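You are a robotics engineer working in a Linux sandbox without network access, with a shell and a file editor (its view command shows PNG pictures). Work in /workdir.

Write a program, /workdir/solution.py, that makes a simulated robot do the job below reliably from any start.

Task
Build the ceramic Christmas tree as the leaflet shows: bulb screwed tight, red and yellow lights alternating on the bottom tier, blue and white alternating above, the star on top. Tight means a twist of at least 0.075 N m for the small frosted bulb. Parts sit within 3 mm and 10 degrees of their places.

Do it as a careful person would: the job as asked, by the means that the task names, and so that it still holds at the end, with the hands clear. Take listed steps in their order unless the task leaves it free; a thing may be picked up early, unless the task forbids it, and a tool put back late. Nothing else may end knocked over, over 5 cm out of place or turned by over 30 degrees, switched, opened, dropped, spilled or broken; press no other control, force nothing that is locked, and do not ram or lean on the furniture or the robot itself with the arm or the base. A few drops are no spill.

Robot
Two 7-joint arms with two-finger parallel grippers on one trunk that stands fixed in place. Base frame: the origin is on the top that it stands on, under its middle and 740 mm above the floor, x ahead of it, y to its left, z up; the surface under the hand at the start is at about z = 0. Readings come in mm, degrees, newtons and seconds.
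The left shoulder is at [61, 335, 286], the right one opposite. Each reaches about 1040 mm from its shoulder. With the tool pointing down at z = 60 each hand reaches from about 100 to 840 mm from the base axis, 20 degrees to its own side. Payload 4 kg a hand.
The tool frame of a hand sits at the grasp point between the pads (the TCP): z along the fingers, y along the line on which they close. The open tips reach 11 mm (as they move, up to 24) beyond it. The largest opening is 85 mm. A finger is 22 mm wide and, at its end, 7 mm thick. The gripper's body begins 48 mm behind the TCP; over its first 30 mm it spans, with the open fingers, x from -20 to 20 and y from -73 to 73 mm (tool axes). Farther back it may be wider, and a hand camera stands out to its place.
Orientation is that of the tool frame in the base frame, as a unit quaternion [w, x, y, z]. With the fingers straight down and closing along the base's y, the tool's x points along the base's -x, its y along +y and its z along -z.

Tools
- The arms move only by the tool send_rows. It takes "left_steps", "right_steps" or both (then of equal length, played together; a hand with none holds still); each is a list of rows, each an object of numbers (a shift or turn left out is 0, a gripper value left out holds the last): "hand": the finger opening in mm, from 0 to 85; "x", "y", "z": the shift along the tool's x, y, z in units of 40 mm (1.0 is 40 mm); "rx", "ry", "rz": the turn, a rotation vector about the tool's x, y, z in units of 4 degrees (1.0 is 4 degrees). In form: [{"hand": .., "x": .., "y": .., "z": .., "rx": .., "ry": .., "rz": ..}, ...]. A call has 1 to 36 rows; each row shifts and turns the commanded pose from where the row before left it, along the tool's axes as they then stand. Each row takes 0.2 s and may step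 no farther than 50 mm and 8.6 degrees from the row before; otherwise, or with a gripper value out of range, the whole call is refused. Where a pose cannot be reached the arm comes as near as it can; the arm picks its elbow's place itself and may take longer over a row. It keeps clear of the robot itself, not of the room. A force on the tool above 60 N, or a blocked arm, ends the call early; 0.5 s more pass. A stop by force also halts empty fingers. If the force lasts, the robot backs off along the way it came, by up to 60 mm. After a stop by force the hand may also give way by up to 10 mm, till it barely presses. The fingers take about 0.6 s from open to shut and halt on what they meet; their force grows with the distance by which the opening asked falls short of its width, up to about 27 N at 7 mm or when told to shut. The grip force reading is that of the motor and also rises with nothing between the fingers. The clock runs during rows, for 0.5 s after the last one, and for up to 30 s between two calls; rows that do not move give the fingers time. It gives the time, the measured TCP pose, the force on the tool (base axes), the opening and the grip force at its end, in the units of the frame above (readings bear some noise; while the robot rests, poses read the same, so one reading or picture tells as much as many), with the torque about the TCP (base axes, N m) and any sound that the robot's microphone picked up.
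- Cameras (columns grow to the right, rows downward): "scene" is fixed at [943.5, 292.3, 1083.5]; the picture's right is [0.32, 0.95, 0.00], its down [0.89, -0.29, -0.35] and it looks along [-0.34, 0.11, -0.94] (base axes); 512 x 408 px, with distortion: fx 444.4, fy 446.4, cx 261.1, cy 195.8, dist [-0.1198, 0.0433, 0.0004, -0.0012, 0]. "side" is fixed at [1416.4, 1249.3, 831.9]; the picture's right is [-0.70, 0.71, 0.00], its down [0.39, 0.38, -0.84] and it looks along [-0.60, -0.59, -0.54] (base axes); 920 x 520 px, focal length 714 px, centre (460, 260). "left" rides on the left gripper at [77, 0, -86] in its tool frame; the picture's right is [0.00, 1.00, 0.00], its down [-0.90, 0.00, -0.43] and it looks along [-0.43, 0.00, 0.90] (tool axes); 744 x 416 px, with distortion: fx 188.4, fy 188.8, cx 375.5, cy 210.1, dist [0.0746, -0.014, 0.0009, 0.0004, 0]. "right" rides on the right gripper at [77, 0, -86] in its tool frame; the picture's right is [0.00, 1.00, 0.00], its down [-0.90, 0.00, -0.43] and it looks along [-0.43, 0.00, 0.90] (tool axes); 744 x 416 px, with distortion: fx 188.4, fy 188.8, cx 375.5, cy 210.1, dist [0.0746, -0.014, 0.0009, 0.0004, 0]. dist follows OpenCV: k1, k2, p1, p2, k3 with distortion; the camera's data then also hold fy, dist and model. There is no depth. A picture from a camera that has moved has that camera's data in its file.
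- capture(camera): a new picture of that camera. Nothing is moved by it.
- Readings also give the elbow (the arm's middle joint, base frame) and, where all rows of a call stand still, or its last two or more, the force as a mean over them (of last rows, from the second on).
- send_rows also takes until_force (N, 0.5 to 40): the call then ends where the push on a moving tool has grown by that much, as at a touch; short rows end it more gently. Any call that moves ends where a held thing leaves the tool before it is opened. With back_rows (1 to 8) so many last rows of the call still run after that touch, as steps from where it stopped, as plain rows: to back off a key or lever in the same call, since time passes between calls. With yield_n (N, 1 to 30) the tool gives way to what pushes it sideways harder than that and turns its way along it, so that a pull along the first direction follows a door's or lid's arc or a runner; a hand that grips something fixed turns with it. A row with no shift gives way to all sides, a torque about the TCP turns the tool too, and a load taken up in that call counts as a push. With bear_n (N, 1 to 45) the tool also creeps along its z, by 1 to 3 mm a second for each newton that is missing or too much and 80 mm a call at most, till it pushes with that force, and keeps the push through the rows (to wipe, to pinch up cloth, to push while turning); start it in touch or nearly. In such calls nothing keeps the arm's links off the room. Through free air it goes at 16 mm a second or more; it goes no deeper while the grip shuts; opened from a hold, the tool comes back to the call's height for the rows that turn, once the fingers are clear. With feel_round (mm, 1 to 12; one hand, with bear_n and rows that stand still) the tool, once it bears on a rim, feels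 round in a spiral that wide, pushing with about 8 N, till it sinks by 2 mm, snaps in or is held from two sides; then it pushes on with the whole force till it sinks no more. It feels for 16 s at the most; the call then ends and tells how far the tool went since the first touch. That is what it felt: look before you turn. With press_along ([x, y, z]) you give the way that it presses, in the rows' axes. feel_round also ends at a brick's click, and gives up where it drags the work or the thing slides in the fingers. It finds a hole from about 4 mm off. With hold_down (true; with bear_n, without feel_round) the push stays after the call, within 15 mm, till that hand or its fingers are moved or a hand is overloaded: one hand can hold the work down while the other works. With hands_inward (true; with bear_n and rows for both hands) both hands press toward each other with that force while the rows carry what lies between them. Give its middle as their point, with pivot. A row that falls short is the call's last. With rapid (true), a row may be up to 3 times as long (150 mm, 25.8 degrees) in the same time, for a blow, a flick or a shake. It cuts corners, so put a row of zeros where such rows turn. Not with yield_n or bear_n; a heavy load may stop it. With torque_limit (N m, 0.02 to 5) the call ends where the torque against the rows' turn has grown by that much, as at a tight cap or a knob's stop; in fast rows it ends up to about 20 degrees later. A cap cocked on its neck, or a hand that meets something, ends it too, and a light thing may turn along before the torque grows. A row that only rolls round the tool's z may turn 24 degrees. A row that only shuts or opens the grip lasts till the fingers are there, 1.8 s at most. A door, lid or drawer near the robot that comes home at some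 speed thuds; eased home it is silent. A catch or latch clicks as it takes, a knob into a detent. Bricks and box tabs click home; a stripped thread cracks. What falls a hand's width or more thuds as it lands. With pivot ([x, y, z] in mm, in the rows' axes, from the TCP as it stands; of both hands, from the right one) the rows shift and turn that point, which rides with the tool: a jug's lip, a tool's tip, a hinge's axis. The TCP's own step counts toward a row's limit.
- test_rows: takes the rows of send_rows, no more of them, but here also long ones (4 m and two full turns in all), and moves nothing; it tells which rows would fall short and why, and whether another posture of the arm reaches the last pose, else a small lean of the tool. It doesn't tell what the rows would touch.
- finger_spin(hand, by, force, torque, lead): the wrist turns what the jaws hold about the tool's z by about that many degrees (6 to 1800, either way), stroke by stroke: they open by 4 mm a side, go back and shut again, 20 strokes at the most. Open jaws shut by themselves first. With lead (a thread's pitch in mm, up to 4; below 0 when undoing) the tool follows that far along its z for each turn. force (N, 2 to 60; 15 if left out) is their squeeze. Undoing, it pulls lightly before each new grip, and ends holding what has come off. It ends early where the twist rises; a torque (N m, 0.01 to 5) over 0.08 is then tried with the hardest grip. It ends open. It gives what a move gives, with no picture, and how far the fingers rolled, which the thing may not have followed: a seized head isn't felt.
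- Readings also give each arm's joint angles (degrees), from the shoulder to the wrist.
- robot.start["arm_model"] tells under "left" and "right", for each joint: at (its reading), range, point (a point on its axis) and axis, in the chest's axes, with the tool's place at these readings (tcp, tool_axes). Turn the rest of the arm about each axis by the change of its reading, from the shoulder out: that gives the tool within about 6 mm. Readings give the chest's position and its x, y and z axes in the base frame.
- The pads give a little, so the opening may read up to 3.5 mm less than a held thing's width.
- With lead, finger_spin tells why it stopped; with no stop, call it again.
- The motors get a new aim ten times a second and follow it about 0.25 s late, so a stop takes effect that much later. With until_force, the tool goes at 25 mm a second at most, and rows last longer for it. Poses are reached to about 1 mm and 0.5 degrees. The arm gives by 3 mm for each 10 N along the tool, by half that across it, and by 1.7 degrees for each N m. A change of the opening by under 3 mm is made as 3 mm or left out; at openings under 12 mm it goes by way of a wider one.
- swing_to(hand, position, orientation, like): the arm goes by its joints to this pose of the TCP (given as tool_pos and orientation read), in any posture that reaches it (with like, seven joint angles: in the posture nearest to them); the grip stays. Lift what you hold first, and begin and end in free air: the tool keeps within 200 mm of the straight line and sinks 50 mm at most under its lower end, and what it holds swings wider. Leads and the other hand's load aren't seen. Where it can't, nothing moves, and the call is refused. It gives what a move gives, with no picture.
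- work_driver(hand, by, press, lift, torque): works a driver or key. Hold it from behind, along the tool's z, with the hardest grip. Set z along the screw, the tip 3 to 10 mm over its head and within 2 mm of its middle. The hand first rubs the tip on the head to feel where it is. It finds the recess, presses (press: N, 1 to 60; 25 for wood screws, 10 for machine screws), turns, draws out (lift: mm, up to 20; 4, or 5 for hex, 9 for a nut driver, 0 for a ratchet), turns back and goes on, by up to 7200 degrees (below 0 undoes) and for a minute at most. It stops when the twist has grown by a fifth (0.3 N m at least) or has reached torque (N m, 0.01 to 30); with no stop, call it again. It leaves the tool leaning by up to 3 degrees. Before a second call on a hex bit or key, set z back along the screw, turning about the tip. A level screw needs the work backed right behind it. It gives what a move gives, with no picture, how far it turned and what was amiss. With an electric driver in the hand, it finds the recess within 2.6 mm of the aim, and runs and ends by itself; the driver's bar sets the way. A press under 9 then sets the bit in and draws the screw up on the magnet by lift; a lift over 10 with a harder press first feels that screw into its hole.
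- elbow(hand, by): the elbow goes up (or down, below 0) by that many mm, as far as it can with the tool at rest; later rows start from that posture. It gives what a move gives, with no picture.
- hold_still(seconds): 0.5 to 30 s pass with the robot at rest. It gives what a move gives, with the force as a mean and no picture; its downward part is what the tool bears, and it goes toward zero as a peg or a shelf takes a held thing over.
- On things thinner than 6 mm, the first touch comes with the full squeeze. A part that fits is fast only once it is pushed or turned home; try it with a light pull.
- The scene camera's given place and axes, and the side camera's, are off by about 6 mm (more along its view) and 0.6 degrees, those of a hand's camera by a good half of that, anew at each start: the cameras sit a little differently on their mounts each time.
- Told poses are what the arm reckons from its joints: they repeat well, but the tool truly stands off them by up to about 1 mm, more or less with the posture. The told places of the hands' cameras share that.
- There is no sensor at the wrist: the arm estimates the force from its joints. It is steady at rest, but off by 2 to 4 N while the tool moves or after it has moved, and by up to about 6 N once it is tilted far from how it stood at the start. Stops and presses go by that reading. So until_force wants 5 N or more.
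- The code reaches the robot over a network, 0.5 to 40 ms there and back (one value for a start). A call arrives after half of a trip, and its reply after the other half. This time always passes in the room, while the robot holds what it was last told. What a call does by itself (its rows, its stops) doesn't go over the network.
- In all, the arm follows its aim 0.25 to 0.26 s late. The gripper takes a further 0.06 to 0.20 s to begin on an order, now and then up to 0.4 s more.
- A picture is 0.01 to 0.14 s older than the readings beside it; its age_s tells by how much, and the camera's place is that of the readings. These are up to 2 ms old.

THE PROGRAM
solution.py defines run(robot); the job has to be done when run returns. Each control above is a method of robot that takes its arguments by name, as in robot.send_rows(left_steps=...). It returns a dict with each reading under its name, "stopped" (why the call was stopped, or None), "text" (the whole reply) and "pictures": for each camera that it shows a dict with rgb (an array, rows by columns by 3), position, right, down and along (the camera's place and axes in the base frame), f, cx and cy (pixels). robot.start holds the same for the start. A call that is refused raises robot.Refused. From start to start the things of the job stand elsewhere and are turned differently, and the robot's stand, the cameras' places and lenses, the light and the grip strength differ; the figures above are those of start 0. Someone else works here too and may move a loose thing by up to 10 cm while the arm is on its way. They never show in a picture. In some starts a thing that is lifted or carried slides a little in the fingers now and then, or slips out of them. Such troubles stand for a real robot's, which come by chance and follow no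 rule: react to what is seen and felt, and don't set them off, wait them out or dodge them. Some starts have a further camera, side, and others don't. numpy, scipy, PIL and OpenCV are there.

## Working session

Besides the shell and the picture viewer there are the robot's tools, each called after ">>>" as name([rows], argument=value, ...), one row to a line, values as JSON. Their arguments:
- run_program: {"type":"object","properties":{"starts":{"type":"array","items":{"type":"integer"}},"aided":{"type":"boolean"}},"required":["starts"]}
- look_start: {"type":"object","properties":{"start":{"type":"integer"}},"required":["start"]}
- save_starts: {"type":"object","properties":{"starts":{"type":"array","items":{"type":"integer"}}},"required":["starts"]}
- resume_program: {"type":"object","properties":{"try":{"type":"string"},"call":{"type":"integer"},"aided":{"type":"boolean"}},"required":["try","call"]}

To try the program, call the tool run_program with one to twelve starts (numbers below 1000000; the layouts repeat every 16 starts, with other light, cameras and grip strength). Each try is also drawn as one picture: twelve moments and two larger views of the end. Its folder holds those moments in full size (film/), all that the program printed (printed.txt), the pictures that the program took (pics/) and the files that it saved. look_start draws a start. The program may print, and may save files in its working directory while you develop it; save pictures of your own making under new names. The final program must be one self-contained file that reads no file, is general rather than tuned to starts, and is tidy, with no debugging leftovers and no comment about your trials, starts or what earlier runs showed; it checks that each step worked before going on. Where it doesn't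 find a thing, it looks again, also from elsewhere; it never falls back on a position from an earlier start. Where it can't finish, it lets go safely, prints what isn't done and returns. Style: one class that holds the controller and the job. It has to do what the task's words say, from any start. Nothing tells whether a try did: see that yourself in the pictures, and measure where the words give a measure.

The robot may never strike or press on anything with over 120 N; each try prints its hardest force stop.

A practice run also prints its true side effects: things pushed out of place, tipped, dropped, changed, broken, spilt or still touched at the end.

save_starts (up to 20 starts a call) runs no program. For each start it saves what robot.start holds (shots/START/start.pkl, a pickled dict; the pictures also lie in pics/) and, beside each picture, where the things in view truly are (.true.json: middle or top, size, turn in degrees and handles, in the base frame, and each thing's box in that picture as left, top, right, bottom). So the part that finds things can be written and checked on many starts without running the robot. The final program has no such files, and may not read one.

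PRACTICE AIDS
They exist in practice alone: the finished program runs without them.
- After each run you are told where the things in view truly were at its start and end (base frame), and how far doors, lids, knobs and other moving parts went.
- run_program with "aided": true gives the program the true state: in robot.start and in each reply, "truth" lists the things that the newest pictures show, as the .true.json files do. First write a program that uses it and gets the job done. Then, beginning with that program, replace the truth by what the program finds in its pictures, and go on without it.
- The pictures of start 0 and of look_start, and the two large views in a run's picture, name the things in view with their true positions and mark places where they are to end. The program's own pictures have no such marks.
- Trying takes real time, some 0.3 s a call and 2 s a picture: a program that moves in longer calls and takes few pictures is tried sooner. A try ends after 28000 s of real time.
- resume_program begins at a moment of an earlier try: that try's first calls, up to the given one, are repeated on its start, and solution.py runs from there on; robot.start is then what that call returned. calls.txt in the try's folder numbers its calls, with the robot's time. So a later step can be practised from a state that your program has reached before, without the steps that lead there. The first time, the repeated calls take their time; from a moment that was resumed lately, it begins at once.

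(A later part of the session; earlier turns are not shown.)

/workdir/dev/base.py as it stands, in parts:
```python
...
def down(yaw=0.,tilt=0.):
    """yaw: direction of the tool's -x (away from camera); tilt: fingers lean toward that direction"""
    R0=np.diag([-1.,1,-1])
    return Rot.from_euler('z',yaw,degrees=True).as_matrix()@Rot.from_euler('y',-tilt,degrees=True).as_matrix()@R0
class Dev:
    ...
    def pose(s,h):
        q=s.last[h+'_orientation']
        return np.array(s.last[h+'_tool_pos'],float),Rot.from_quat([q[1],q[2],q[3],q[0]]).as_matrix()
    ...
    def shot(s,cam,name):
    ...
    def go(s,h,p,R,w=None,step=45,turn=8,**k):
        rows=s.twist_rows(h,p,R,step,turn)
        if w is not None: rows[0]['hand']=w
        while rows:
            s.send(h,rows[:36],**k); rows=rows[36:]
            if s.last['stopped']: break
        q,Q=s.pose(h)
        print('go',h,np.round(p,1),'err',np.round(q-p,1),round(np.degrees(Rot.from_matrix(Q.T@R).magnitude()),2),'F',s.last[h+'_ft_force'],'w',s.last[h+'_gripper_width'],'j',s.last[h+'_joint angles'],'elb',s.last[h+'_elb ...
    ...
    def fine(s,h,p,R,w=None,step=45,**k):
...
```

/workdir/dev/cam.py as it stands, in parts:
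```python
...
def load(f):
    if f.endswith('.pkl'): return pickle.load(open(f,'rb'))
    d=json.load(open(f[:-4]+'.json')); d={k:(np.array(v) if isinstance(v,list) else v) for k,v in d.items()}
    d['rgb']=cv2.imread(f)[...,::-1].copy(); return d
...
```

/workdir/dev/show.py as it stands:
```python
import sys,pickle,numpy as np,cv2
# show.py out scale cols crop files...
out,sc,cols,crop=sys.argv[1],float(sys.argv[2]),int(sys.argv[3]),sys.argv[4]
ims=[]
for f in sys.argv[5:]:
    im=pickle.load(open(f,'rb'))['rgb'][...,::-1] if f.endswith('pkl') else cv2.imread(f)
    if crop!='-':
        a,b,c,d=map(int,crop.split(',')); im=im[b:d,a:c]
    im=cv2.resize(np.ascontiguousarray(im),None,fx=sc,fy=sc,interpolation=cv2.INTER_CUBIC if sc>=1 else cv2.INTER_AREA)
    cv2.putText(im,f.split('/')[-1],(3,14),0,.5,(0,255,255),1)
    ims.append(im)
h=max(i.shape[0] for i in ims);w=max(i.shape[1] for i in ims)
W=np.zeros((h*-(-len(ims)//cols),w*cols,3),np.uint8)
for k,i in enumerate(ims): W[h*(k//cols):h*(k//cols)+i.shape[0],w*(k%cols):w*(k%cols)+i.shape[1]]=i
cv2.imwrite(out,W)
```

View /workdir/start0/pics/000_side.png

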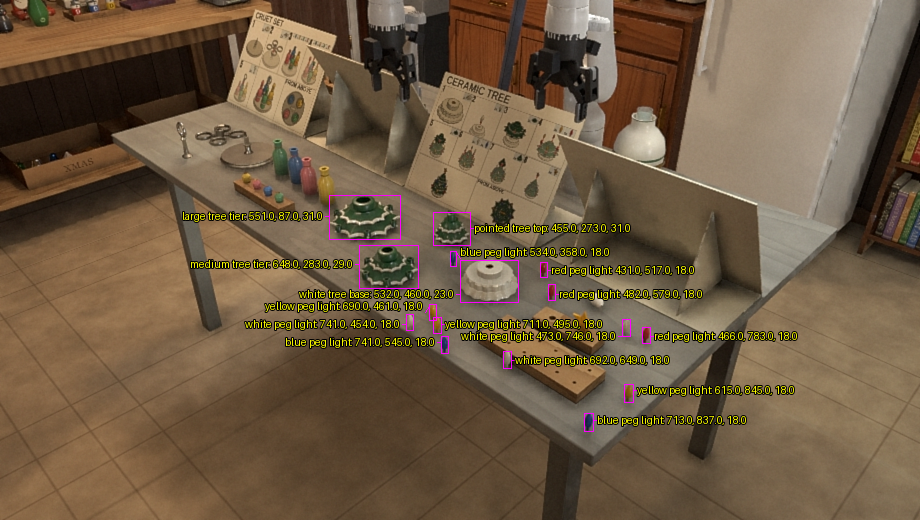

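```bash
cd /workdir; python dev/show.py v/a.png 2 2 - shots/0/pics/000_scene.png shots/3/pics/000_scene.png; python - <<'E'
import json,pickle
s=pickle.load(open('shots/0/start.pkl','rb'))
print(s.keys()); print(s['arm_model']['left']); print(s['text'][:1500])
print(json.load(open('shots/0/pics/000_scene.true.json')))
E
```

```text
dict_keys(['stopped', 'text', 't', 'left_tool_pos', 'left_orientation', 'left_ft_force', 'left_moment', 'left_gripper_width', 'left_grasp_force', 'left_joint angles', 'left_elbow', 'right_tool_pos', 'right_orientation', 'right_ft_force', 'right_moment', 'right_gripper_width', 'right_grasp_force', 'right_joint angles', 'right_elbow', 'chest position', 'chest axes', 'pictures', 'arm_model'])
{'at': [13.85, 8.56, 48.14, 93.08, -6.74, 81.15, -145.12], 'range': [[-175.0, 175.0], [-126.0, 126.0], [-175.0, 175.0], [2.0, 145.0], [-175.0, 175.0], [-117.0, 117.0], [-175.0, 175.0]], 'point': [[60.0, 330.0, -128.3], [61.3, 335.2, 0.0], [93.2, 333.9, 208.1], [127.2, 321.2, 415.4], [299.5, 434.0, 382.9], [385.4, 493.8, 366.8], [386.2, 493.1, 199.4]], 'axis': [[0.0, 0.0, -1.0], [0.2393, 0.9709, 0.0], [0.1446, -0.0356, 0.9889], [-0.5554, 0.8241, 0.1109], [0.81, 0.5664, -0.1523], [-0.5737, 0.8191, -0.0052], [0.0042, -0.0034, -1.0]], 'slides': [False, False, False, False, False, False, False], 'tcp': [386.8, 492.6, 57.3], 'tool_axes': [[-1.0, -0.0022, -0.0042], [-0.0022, 1.0, -0.0034], [0.0042, -0.0034, -1.0]]}
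t: 0.0
left_tool_pos: [386.8, 492.6, 343.1]
left_orientation: [0.002, -0.001, 1.0, -0.002]
left_ft_force: [0.0, 0.0, 0.0]
left_moment: [0.0, 0.0, 0.0]
left_gripper_width: 85.2
left_grasp_force: 0.2
left_joint angles: [13.8, 8.6, 48.1, 93.1, -6.7, 81.2, -145.1]
left_elbow: [126.9, 320.8, 700.9]
right_tool_pos: [452.2, 84.4, 291.8]
right_orientation: [0.0, 0.0, 1.0, 0.0]
right_ft_force: [0.0, 0.0, 0.0]
right_moment: [0.0, 0.0, 0.0]
right_gripper_width: 85.2
right_grasp_force: 0.0
right_joint angles: [48.4, 37.5, 4.4, 55.8, -2.6, 86.7, 135.2]
right_elbow: [233.9, -142.1, 619.0]
chest position: [-0.2, 0.0, 285.6]
chest axes: [[1.0, 0.0, 0.0], [0.0, 1.0, 0.0], [0.0, 0.0, 1.0]]
{'time_s': 0.0, 'things': [{'name': 'white tree base', 'centre': [532.0, 460.0, 23.0], 'size': [114.0, 114.0, 46.0], 'yaw': 81.0, 'tilt': 0, 'foot_top_z': [0.0, 46.0], 'box': [243, 159, 288, 201]}, {'name': 'large tree tier', 'centre': [551.0, 87.0, 31.0], 'size': [161.0, 158.0, 61.0], 'yaw': 116.0, 'tilt': 0, 'foot_top_z': [0.0, 61.0], 'box': [95, 200, 159, 262]}, {'name': 'red peg light', 'centre': [431.0, 517.0, 18.0], 'size': [13.0, 12.0, 36.0], 'yaw': -16.0, 'tilt': 0, 'foot_top_z': [0.0, 36.0], 'box': [271, 135, 275, 143]}, {'name': 'yellow peg light', 'centre': [615.0, 845.0, 18.0], 'size': [13.0, 12.0, 36.0], 'yaw': -97.0, 'tilt': 0, 'foot_top_z': [0.0, 36.0], 'box': [408, 160, 414, 167]}, {'name': 'red peg light', 'centre': [482.0, 579.0, 18.0], 'size': [13.0, 12.0, 36.0], 'yaw': -79.0, 'tilt': 0, 'foot_top_z': [0.0, 36.0], 'box': [299, 144, 303, 152]}, {'name': 'yellow peg light', 'centre': [711.0, 495.0, 18.0], 'size': [13.0, 12.0, 36.0], 'yaw': 82.0, 'tilt': 0, 'foot_top_z': [0.0, 36.0], 'box': [300, 234, 305, 241]}, {'name': 'red peg light', 'centre': [466.0, 783.0, 18.0], 'size': [13.0, 12.0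, 36.0], 'yaw': 57.0, 'tilt': 0, 'foot_top_z': [0.0, 36.0], 'box': [365, 118, 370, 126]}, {'name': 'yellow peg light', 'centre': [690.0, 461.0, 18.0], 'size': [13.0, 12.0, 36.0], 'yaw': 4.0, 'tilt': 0, 'foot_top_z': [0.0, 36.0], 'box': [284, 230, 289, 238]}, {'name': 'medium tree tier', 'centre': [648.0, 283.0, 29.0], 'size': [121.0, 118.0, 58.0], 'yaw': 106.0, 'tilt': 0, 'foot_top_z': [0.0, 58.0], 'box': [189, 218, 238, 266]}, {'name': 'blue peg light', 'centre': [534.0, 358.0, 18.0], 'size': [13.0, 12.0, 36.0], 'yaw': 169.0, 'tilt': 0, 'foot_top_z': [0.0, 36.0], 'box': [225, 187, 230, 194]}, {'name': 'white peg light', 'centre': [473.0, 746.0, 18.0], 'size': [13.0, 12.0, 36.0], 'yaw': 178.0, 'tilt': 0, 'foot_top_z': [0.0, 36.0], 'box': [354, 124, 359, 132]}, {'name': 'blue peg light', 'centre': [713.0, 837.0, 18.0], 'size': [13.0, 12.0, 36.0], 'yaw': -55.0, 'tilt': 0, 'foot_top_z': [0.0, 36.0], 'box': [421, 193, 428, 200]}, {'name': 'white peg light', 'centre': [692.0, 649.0, 18.0], 'size': [13.0, 12.0, 36.0], 'yaw': 158.0, 'tilt': 0, 'foot_top_z': [0.0, 36.0], 'box': [353, 208, 359, 214]}, {'name': 'blue peg light', 'centre': [741.0, 545.0, 18.0], 'size': [13.0, 12.0, 36.0], 'yaw': -157.0, 'tilt': 0, 'foot_top_z': [0.0, 36.0], 'box': [323, 239, 328, 245]}, {'name': 'white peg light', 'centre': [741.0, 454.0, 18.0], 'size': [13.0, 12.0, 36.0], 'yaw': -99.0, 'tilt': 0, 'foot_top_z': [0.0, 36.0], 'box': [288, 251, 294, 257]}, {'name': 'pointed tree top', 'centre': [455.0, 273.0, 31.0], 'size': [78.0, 78.0, 62.0], 'yaw': 47.0, 'tilt': 0, 'foot_top_z': [0.0, 62.0], 'box': [173, 160, 204, 189]}]}
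```

View /workdir/v/a.png

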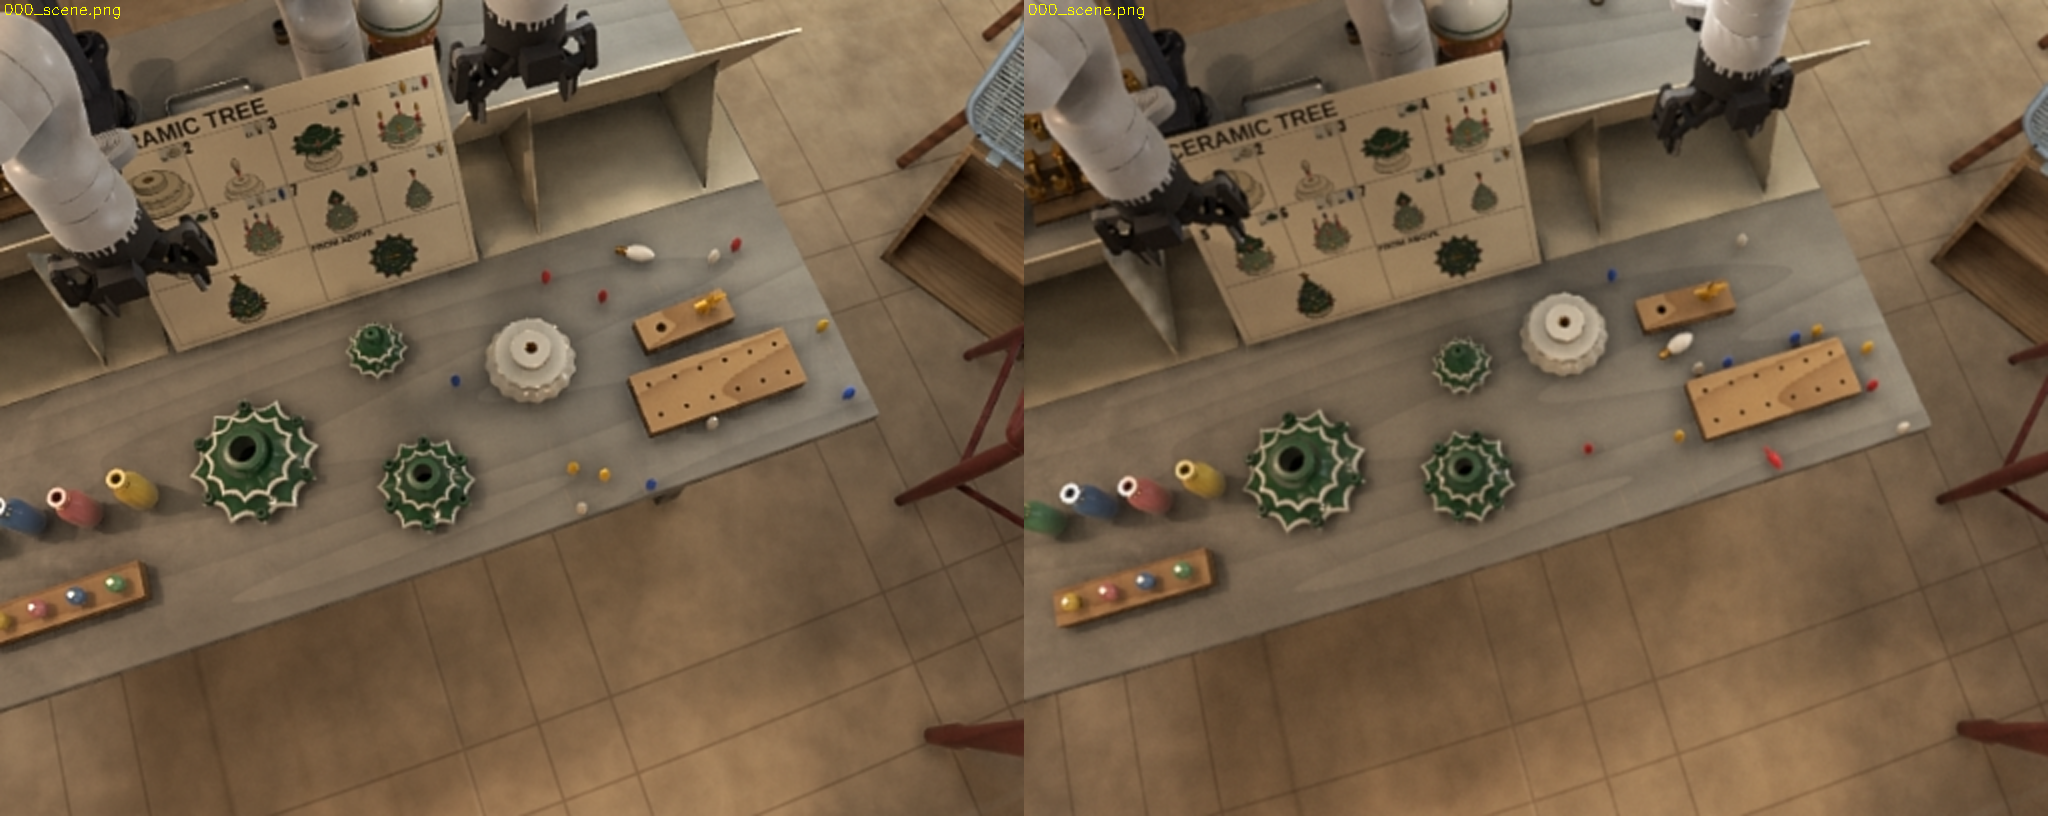

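```bash
cd /workdir; python dev/show.py v/a.png 1.3 2 - runs/004_start0/x_cal0.pkl runs/004_start0/x_cal5.pkl runs/004_start0/x_large0.pkl runs/004_start0/x_med1.pkl runs/004_start0/x_top0.pkl runs/004_start0/x_base0.pkl; python dev/show.py v/b.png 4 4 325,190,425,290 runs/010_start0/x_h0a.pkl runs/010_start0/x_h0b.pkl runs/010_start0/x_h5a.pkl runs/010_start0/x_h6a.pkl runs/010_start0/x_h7a.pkl runs/010_start0/x_h8a.pkl runs/010_start0/x_h12a.pkl runs/010_start0/x_h12b.pkl; cat dev/e3.py | head -40
```

```text
def run(robot):
    d=Dev(robot)
    S=np.array([540,250,370.])
    def station(dist=105,pitch=15,az=75):
        R=down(az+180,-(90-pitch))
        a=np.radians(-pitch+3)
        p=S-R@(np.array([77,0,-86])+dist*np.array([-np.sin(a),0,np.cos(a)]))
        d.go('right',p,R,w=85)
    d.go('left',[550,560,300],down(-180))
    d.go('right',[480,-50,380],down(0))
    station()
    d.weigh('left')
    # peg
    d.go('left',[482,579,90],down(-180),w=30); d.go('left',[482,579,40],down(-180),step=20); d.go('left',[482,579,40],down(-180));d.shot('left','peg0')
    d.grip('left',0); d.shot('left','peg1'); d.rel('left',[0,0,60]);d.shot('left','peg2')
    d.go('left',[540,400,395],down(-180))
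    for k,y in enumerate((-195,-105)):
        d.go('left',S+[0,0,25],down(y)); d.shot('right',f'pegr{k}')
    d.go('left',[540,500,395],down(-180))
    d.go('left',[619.2,589,90],down(-180)); d.go('left',[619.2,589,68],down(-180));d.go('left',[619.2,589,68],down(-180));d.shot('left','peg3')
    d.rel('left',[0,0,-16],step=4,until_force=6); d.shot('left','peg4'); d.grip('left',30); d.rel('left',[0,0,60]); d.tr('red')
    # star
    d.go('left',[547,700,120],down(-88-180),w=40); d.go('left',[547,700,66],down(-88-180),step=20); d.go('left',[547,700,66],down(-88-180));d.shot('left','star0')
    d.grip('left',0); d.rel('left',[0,0,40],step=10); d.shot('left','star1')
    d.go('left',[540,400,395],down(-180))
    for k,y in enumerate((-195,-105)):
        d.go('left',S+[0,0,25],down(y)); d.shot('right',f'starr{k}')
    d.go('left',[540,500,395],down(-180))
    d.go('left',[547,700,120],down(-88-180));d.go('left',[547,700,85],down(-88-180));d.go('left',[547,700,85],down(-88-180))
    d.rel('left',[0,0,-22],step=4,until_force=6); d.grip('left',40); d.rel('left',[0,0,60])
    # bulb, upright grip
    c=np.array([433.5,654,0]); y=62-180
    d.go('left',c+[0,0,120],down(y),w=45);d.go('left',c+[0,0,27],down(y),step=20);d.shot('left','bulb0')
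    d.grip('left',0); d.rel('left',[0,0,40],step=10); d.shot('left','bulb1')
    d.go('left',[540,600,200],down(y))
    d.go('left',[540,400,395],down(-180))
    for k,yy in enumerate((-195,-105)):
        d.go('left',S+[0,0,15],down(yy)); d.shot('right',f'bulbr{k}')
    d.go('left',[540,600,395],down(y)); d.go('left',[540,600,150],down(y))
    d.go('left',c+[0,0,120],down(y));d.go('left',c+[0,0,27],down(y),step=20);d.grip('left',45);d.rel('left',[0,0,100])
```

View /workdir/v/a.png

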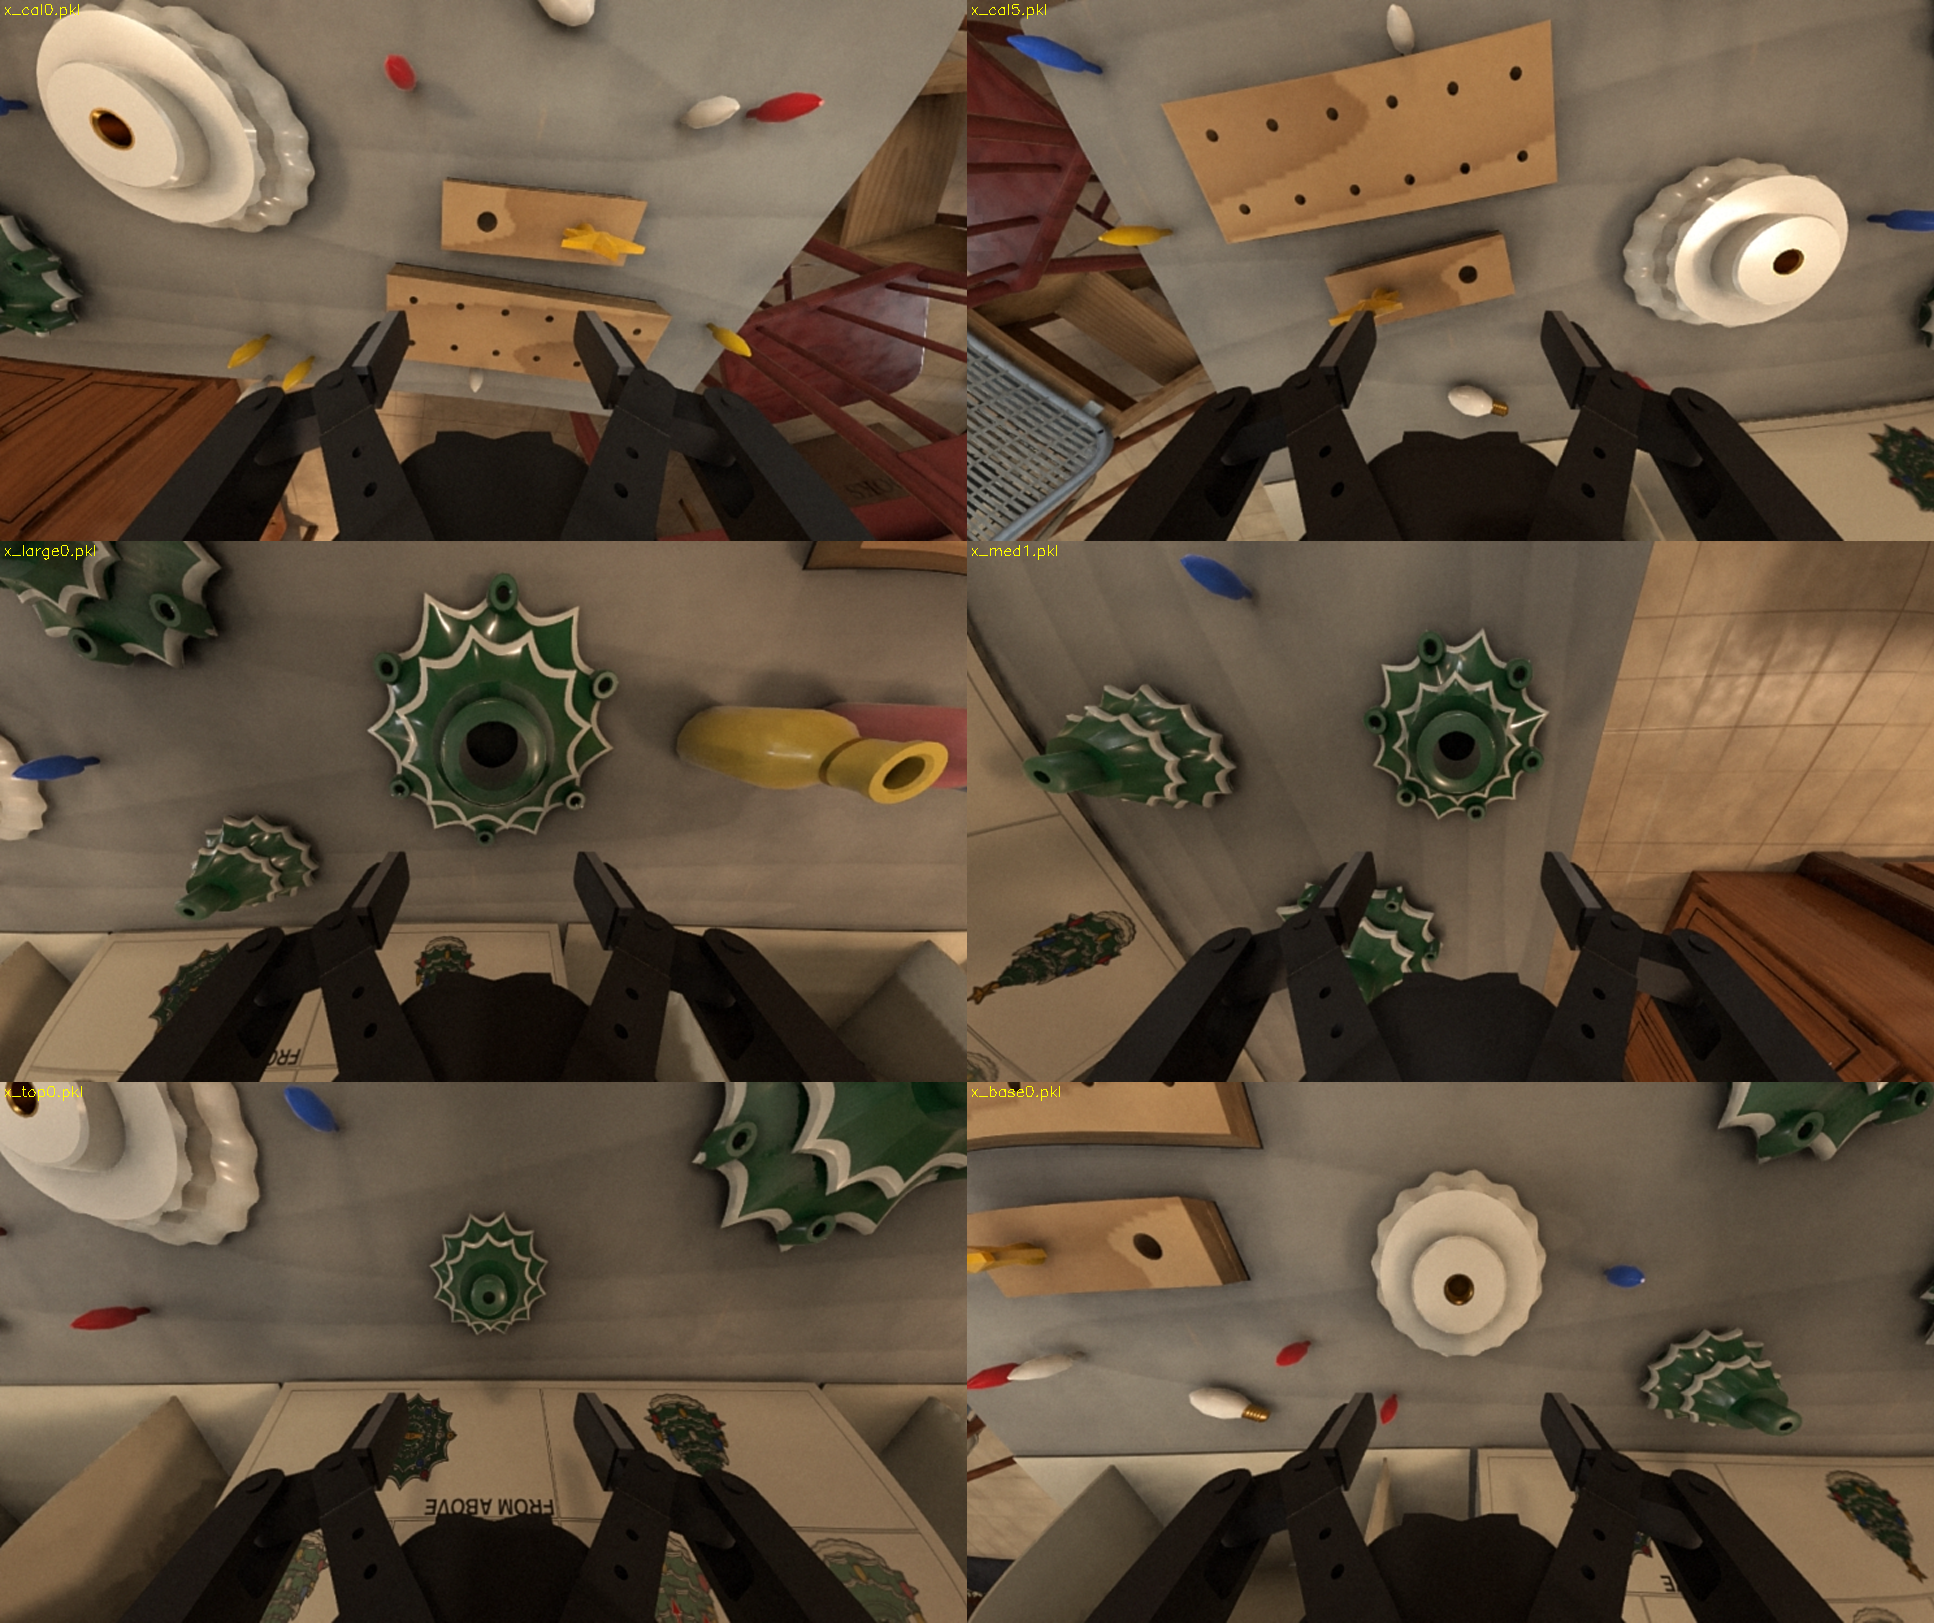

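```bash
cd /workdir; grep -E "^(fine|==)" runs/010_start0/printed.txt | cut -c1-110 | head -40; cat dev/e5.py; python - <<'E'
import json,pickle
for s in range(16):
    T=json.load(open(f'shots/{s}/pics/000_scene.true.json'))['things']
    st=pickle.load(open(f'shots/{s}/start.pkl','rb'))
    print(s,st['left_tool_pos'],st['right_tool_pos'],st['chest position'],[(t['name'][:3],t['centre'],t['yaw'],t['tilt'],t['foot_top_z']) for t in T if t['tilt']>3])
E
```

```text
fine [482. 579.  70.] err [-0.5  0.  -1. ] 0.34 F [0.4, 2.5, 0.0] M [-0.32, 0.05, 0.0] w 29.6 None t 233.2
fine [482. 579.  40.] err [ 0.1 -0.2  0.7] 0.58 F [0.0, 3.0, -0.7] M [-0.54, 0.13, -0.07] w 29.6 None t 235.1
== (0, 0)
fine [602.8 455.3 106. ] err [-0.2  0.3 -0.5] 0.36 F [0.6, 3.1, -0.8] M [-0.49, 0.07, -0.29] w 12.4 None t 240
fine [602.8 455.3  97. ] err [0.8 0.2 0.2] 0.28 F [-0.3, 1.9, -0.3] M [-0.29, 0.01, -0.04] w 12.4 None t 242.4
fine [602.8 455.3  82. ] err [-0.9 -0.3  1. ] 0.26 F [0.9, 3.3, 0.5] M [-0.4, 0.12, -0.06] w 12.4 None t 246.7
== (0, 1)
fine [602.8 456.3 106. ] err [ 0.3  0.  -0.1] 0.26 F [0.6, 2.3, -2.6] M [-0.28, 0.11, -0.03] w 12.4 None t 249
fine [602.8 456.3  97. ] err [ 0.  -0.3  0. ] 0.54 F [1.4, 2.3, -0.3] M [-0.38, 0.24, -0.04] w 12.4 None t 251
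fine [602.8 456.3  82. ] err [-0.2 -0.2  0.8] 0.26 F [0.0, 3.4, 3.5] M [-0.59, 0.05, -0.17] w 12.4 None t 255.
== (0, -1)
fine [602.8 454.3 106. ] err [0.4 0.3 0.1] 0.26 F [1.3, 1.4, -2.0] M [-0.23, 0.25, -0.22] w 12.4 None t 259.0
fine [602.8 454.3  97. ] err [-0.3 -0.2 -0.3] 0.34 F [1.5, 1.6, 0.6] M [-0.13, 0.31, -0.11] w 12.4 None t 260.
fine [602.8 454.3  82. ] err [-0.2 -0.3  0.9] 0.43 F [-0.1, 0.6, 3.3] M [-0.11, 0.17, -0.1] w 12.4 None t 265.
== (1, 0)
fine [603.8 455.3 106. ] err [ 0.4 -0.6  0.7] 0.43 F [-0.5, 3.2, -1.7] M [-0.42, -0.05, -0.24] w 12.4 None t 2
fine [603.8 455.3  97. ] err [ 0.1  0.1 -0.4] 0.47 F [1.0, 1.7, 0.7] M [-0.28, 0.19, -0.1] w 12.4 None t 270.0
fine [603.8 455.3  82. ] err [0.5 0.3 0.7] 0.2 F [0.9, 2.3, 4.1] M [-0.36, 0.31, -0.13] w 12.4 None t 274.2
== (-1, 0)
fine [601.8 455.3 106. ] err [-0.3  0.7 -0.1] 0.38 F [1.1, 0.9, -0.4] M [0.0, 0.25, -0.15] w 12.4 None t 277.3
fine [601.8 455.3  97. ] err [-0.4 -0.1 -0.6] 0.28 F [0.6, 3.0, -0.1] M [-0.44, 0.18, -0.06] w 12.4 None t 279
fine [601.8 455.3  82. ] err [ 0.  -0.6  1. ] 0.36 F [-0.3, 2.4, 3.5] M [-0.4, 0.11, -0.11] w 12.4 None t 283.
== (0, 1.7)
fine [602.8 457.  106. ] err [-0.6  0.  -0.1] 0.26 F [0.2, 2.8, 0.2] M [-0.38, 0.2, -0.16] w 12.4 None t 286.2
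fine [602.8 457.   97. ] err [ 0.   0.  -0.2] 0.36 F [1.3, 1.2, -0.2] M [-0.18, 0.28, -0.05] w 12.4 None t 287
fine [602.8 457.   82. ] err [ 0.8  0.4 11.9] 0.28 F [1.8, 2.8, 1.5] M [-0.5, 0.41, -0.1] w 12.4 stopped in ro
== (0, -1.7)
fine [602.8 453.6 106. ] err [-0.4  0.5  0.1] 0.28 F [1.4, 2.0, 0.6] M [-0.25, 0.21, -0.09] w 12.4 None t 293.
fine [602.8 453.6  97. ] err [ 0.3 -0.1  0.4] 0.58 F [0.9, 1.7, -0.2] M [-0.42, 0.18, -0.06] w 12.4 None t 295
fine [602.8 453.6  82. ] err [ 0.7 -0.2  1.1] 0.28 F [-0.2, 1.1, 1.6] M [-0.09, 0.01, -0.03] w 12.4 stopped in
== (1.7, 0)
fine [604.5 455.3 106. ] err [ 0.  -0.4 -0.6] 0.28 F [-1.2, 1.7, -2.0] M [-0.14, -0.18, -0.24] w 12.0 None t 3
fine [604.5 455.3  97. ] err [-0.6 -0.4  0.7] 0.38 F [0.1, 2.3, -0.8] M [-0.24, 0.13, -0.21] w 12.0 None t 303
fine [604.5 455.3  82. ] err [-0.6 -0.7 10.1] 0.2 F [0.4, 1.0, 0.1] M [-0.15, 0.35, -0.09] w 12.0 stopped in r
== (-1.7, 0)
fine [601.1 455.3 106. ] err [-0.1 -0.2 -0.5] 0.38 F [-0.6, 1.7, -1.2] M [-0.25, 0.01, -0.11] w 12.0 None t 30
fine [601.1 455.3  97. ] err [-0.6  0.2  0. ] 0.2 F [0.5, 2.5, 0.2] M [-0.29, 0.13, -0.05] w 12.0 None t 311.1
fine [601.1 455.3  82. ] err [-0.9  0.  11.9] 0.2 F [-1.2, 2.3, 0.5] M [-0.39, -0.03, -0.04] w 12.0 stopped in
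== (0, 2.5)
fine [602.8 457.8 106. ] err [-0.2  0.2 -0.1] 0.53 F [-0.7, 3.0, 0.4] M [-0.38, 0.03, -0.08] w 12.0 None t 316
def run(robot):
    d=Dev(robot);L='left'
    d.go('right',[400,-250,330],down(0))
    c=np.array([433.5,654,0]); y=62-180
    d.go(L,[520,600,300],down(y))
    d.fine(L,c+[0,0,90],down(y),w=45);d.fine(L,c+[0,0,27],down(y),step=20)
    d.grip(L,0); d.rel(L,[0,0,80],step=20)
    e=np.array([640,420,0.])
    d.go(L,e+[0,0,107],down(-270)); d.fine(L,e+[0,0,60],down(-270)); d.fine(L,e+[0,0,27.3],down(-270),step=10); d.grip(L,40); d.rel(L,[0,0,70]); d.shot(L,'laid')
    R=down(-90,-50); g=np.array([3.5,0,17.])
    G=e+[0,0,11]
    d.go(L,G+[0,0,100]-R@g,R); d.fine(L,G+[0,0,30]-R@g,R);d.fine(L,G-R@g,R,step=8); d.shot(L,'b0')
    d.grip(L,0); d.shot(L,'b1'); d.rel(L,[0,0,120],step=20)
    R=down(-250,40)
    H=np.array([549.9,635.2,24.])
    d.go(L,[600,560,150],down(-250,0))
    d.go(L,H+[0,0,34+50]-R@g,R)
    d.fine(L,H+[0,0,34+6]-R@g,R); d.shot(L,'b2'); d.shot('side','b2s')
    d.fine(L,H+[0,0,34-13]-R@g,R,step=1.5,until_force=6); d.say(); d.shot(L,'b3')
    d.grip(L,45); d.shot(L,'b4'); d.rel(L,[0,0,70]); d.shot('side','b5s')
    d.go(L,H+[0,0,110],down(-180)); d.shot(L,'b5')
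0 [386.8, 492.6, 343.1] [452.2, 84.4, 291.8] [-0.2, 0.0, 285.6] []
1 [406.5, 433.3, 332.9] [375.5, 23.4, 350.1] [0.1, 0.0, 285.8] []
2 [377.2, 537.8, 336.6] [375.7, 4.5, 282.0] [-0.1, -0.2, 285.9] []
3 [417.8, 625.8, 286.8] [371.9, 56.4, 273.1] [-0.0, -0.1, 285.8] [('red', [727.0, 648.0, 6.0], -71.0, 90, [-3.0, 15.0])]
4 [409.1, 631.2, 308.7] [375.3, 27.3, 324.8] [0.1, -0.0, 285.9] []
5 [435.7, 613.4, 272.6] [373.9, 44.3, 247.7] [0.1, 0.0, 285.8] []
6 [211.3, 780.7, 264.3] [375.1, 24.1, 354.4] [-0.1, 0.0, 285.8] []
7 [424.3, 518.8, 329.4] [375.0, 37.7, 250.9] [0.1, -0.3, 285.9] [('red', [714.0, 561.0, 6.0], 92.0, 90, [-2.0, 14.0])]
8 [418.3, 626.1, 302.6] [375.1, 38.2, 334.9] [0.2, -0.0, 285.8] []
9 [451.3, 619.5, 271.2] [373.3, 47.6, 329.7] [0.2, 0.0, 285.7] []
10 [431.9, 548.4, 276.7] [370.6, 64.2, 329.8] [0.1, 0.1, 285.7] []
11 [420.2, 513.1, 293.0] [373.3, 42.3, 255.4] [0.0, -0.2, 286.0] [('yel', [640.0, 542.0, 6.0], 176.0, 90, [0.0, 12.0])]
12 [437.5, 550.5, 254.0] [374.5, 34.0, 327.6] [0.0, 0.2, 285.8] []
13 [413.7, 553.0, 300.9] [374.5, 32.8, 318.4] [-0.1, -0.1, 285.7] [('whi', [687.0, 618.0, 6.0], 100.0, 90, [-3.0, 15.0])]
14 [402.2, 458.4, 296.8] [376.7, 2.5, 327.5] [-0.0, 0.1, 285.7] [('whi', [672.0, 540.0, 6.0], -1.0, 90, [-3.0, 15.0]), ('blu', [579.0, 785.0, 6.0], -91.0, 90, [-2.0, 14.0])]
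15 [410.6, 573.6, 275.8] [375.3, 33.3, 302.1] [-0.0, 0.0, 285.9] []
```

View /workdir/v/b.png

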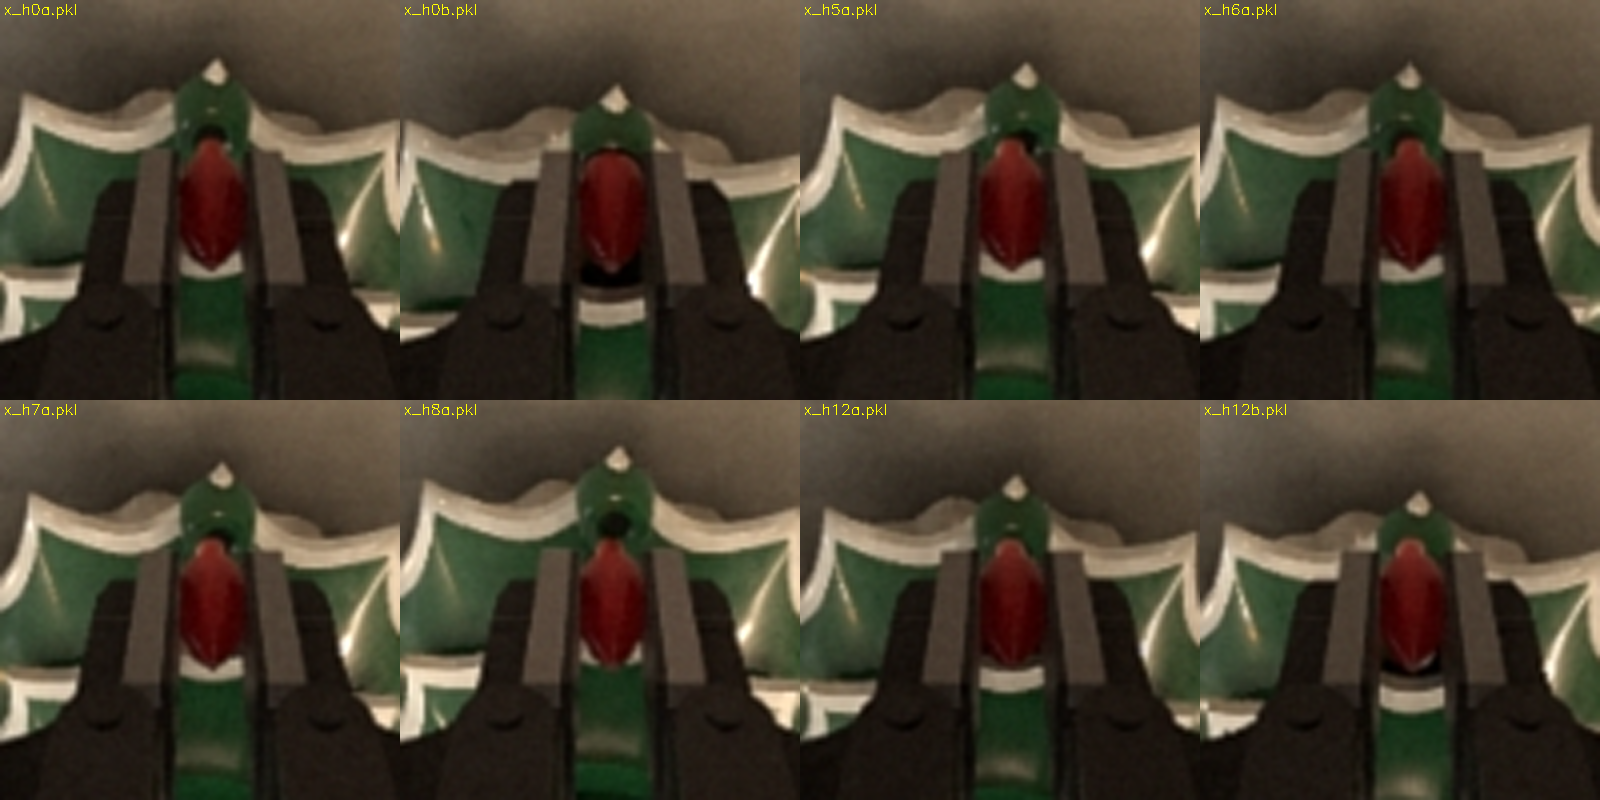

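```bash
cd /workdir; cat > dev/e9.py <<'E'
def run(robot):
    d=Dev(robot);L='left'
    for h in('left','right'):
        p,R=d.pose(h); d.go(h,[p[0],p[1],max(p[2],340)],R)
    d.go('right',[400,-250,340],down(0))
    d.go(L,[540,720,340],down(-20))
    V=[(480,760,-20),(490,480,-20),(560,260,-90),(570,520,-90),(570,760,-90),(650,730,-180),(650,460,-180),(650,170,-180),(600,400,-270),(600,660,-270)]
    J=[]
    for k,(x,y,yaw) in enumerate(V):
        R=down(yaw); d.fine(L,np.array([x,y,260])-R@[77,0,-86],R); d.shot(L,f's{k}'); J.append(d.last['left_joint angles'])
    pickle.dump(J,open('x_joints.pkl','wb'))
E
cat dev/base.py dev/e9.py | sed 's/^        print(/        (lambda *a:0)(/' > solution.py
```

```text
(no output)
```

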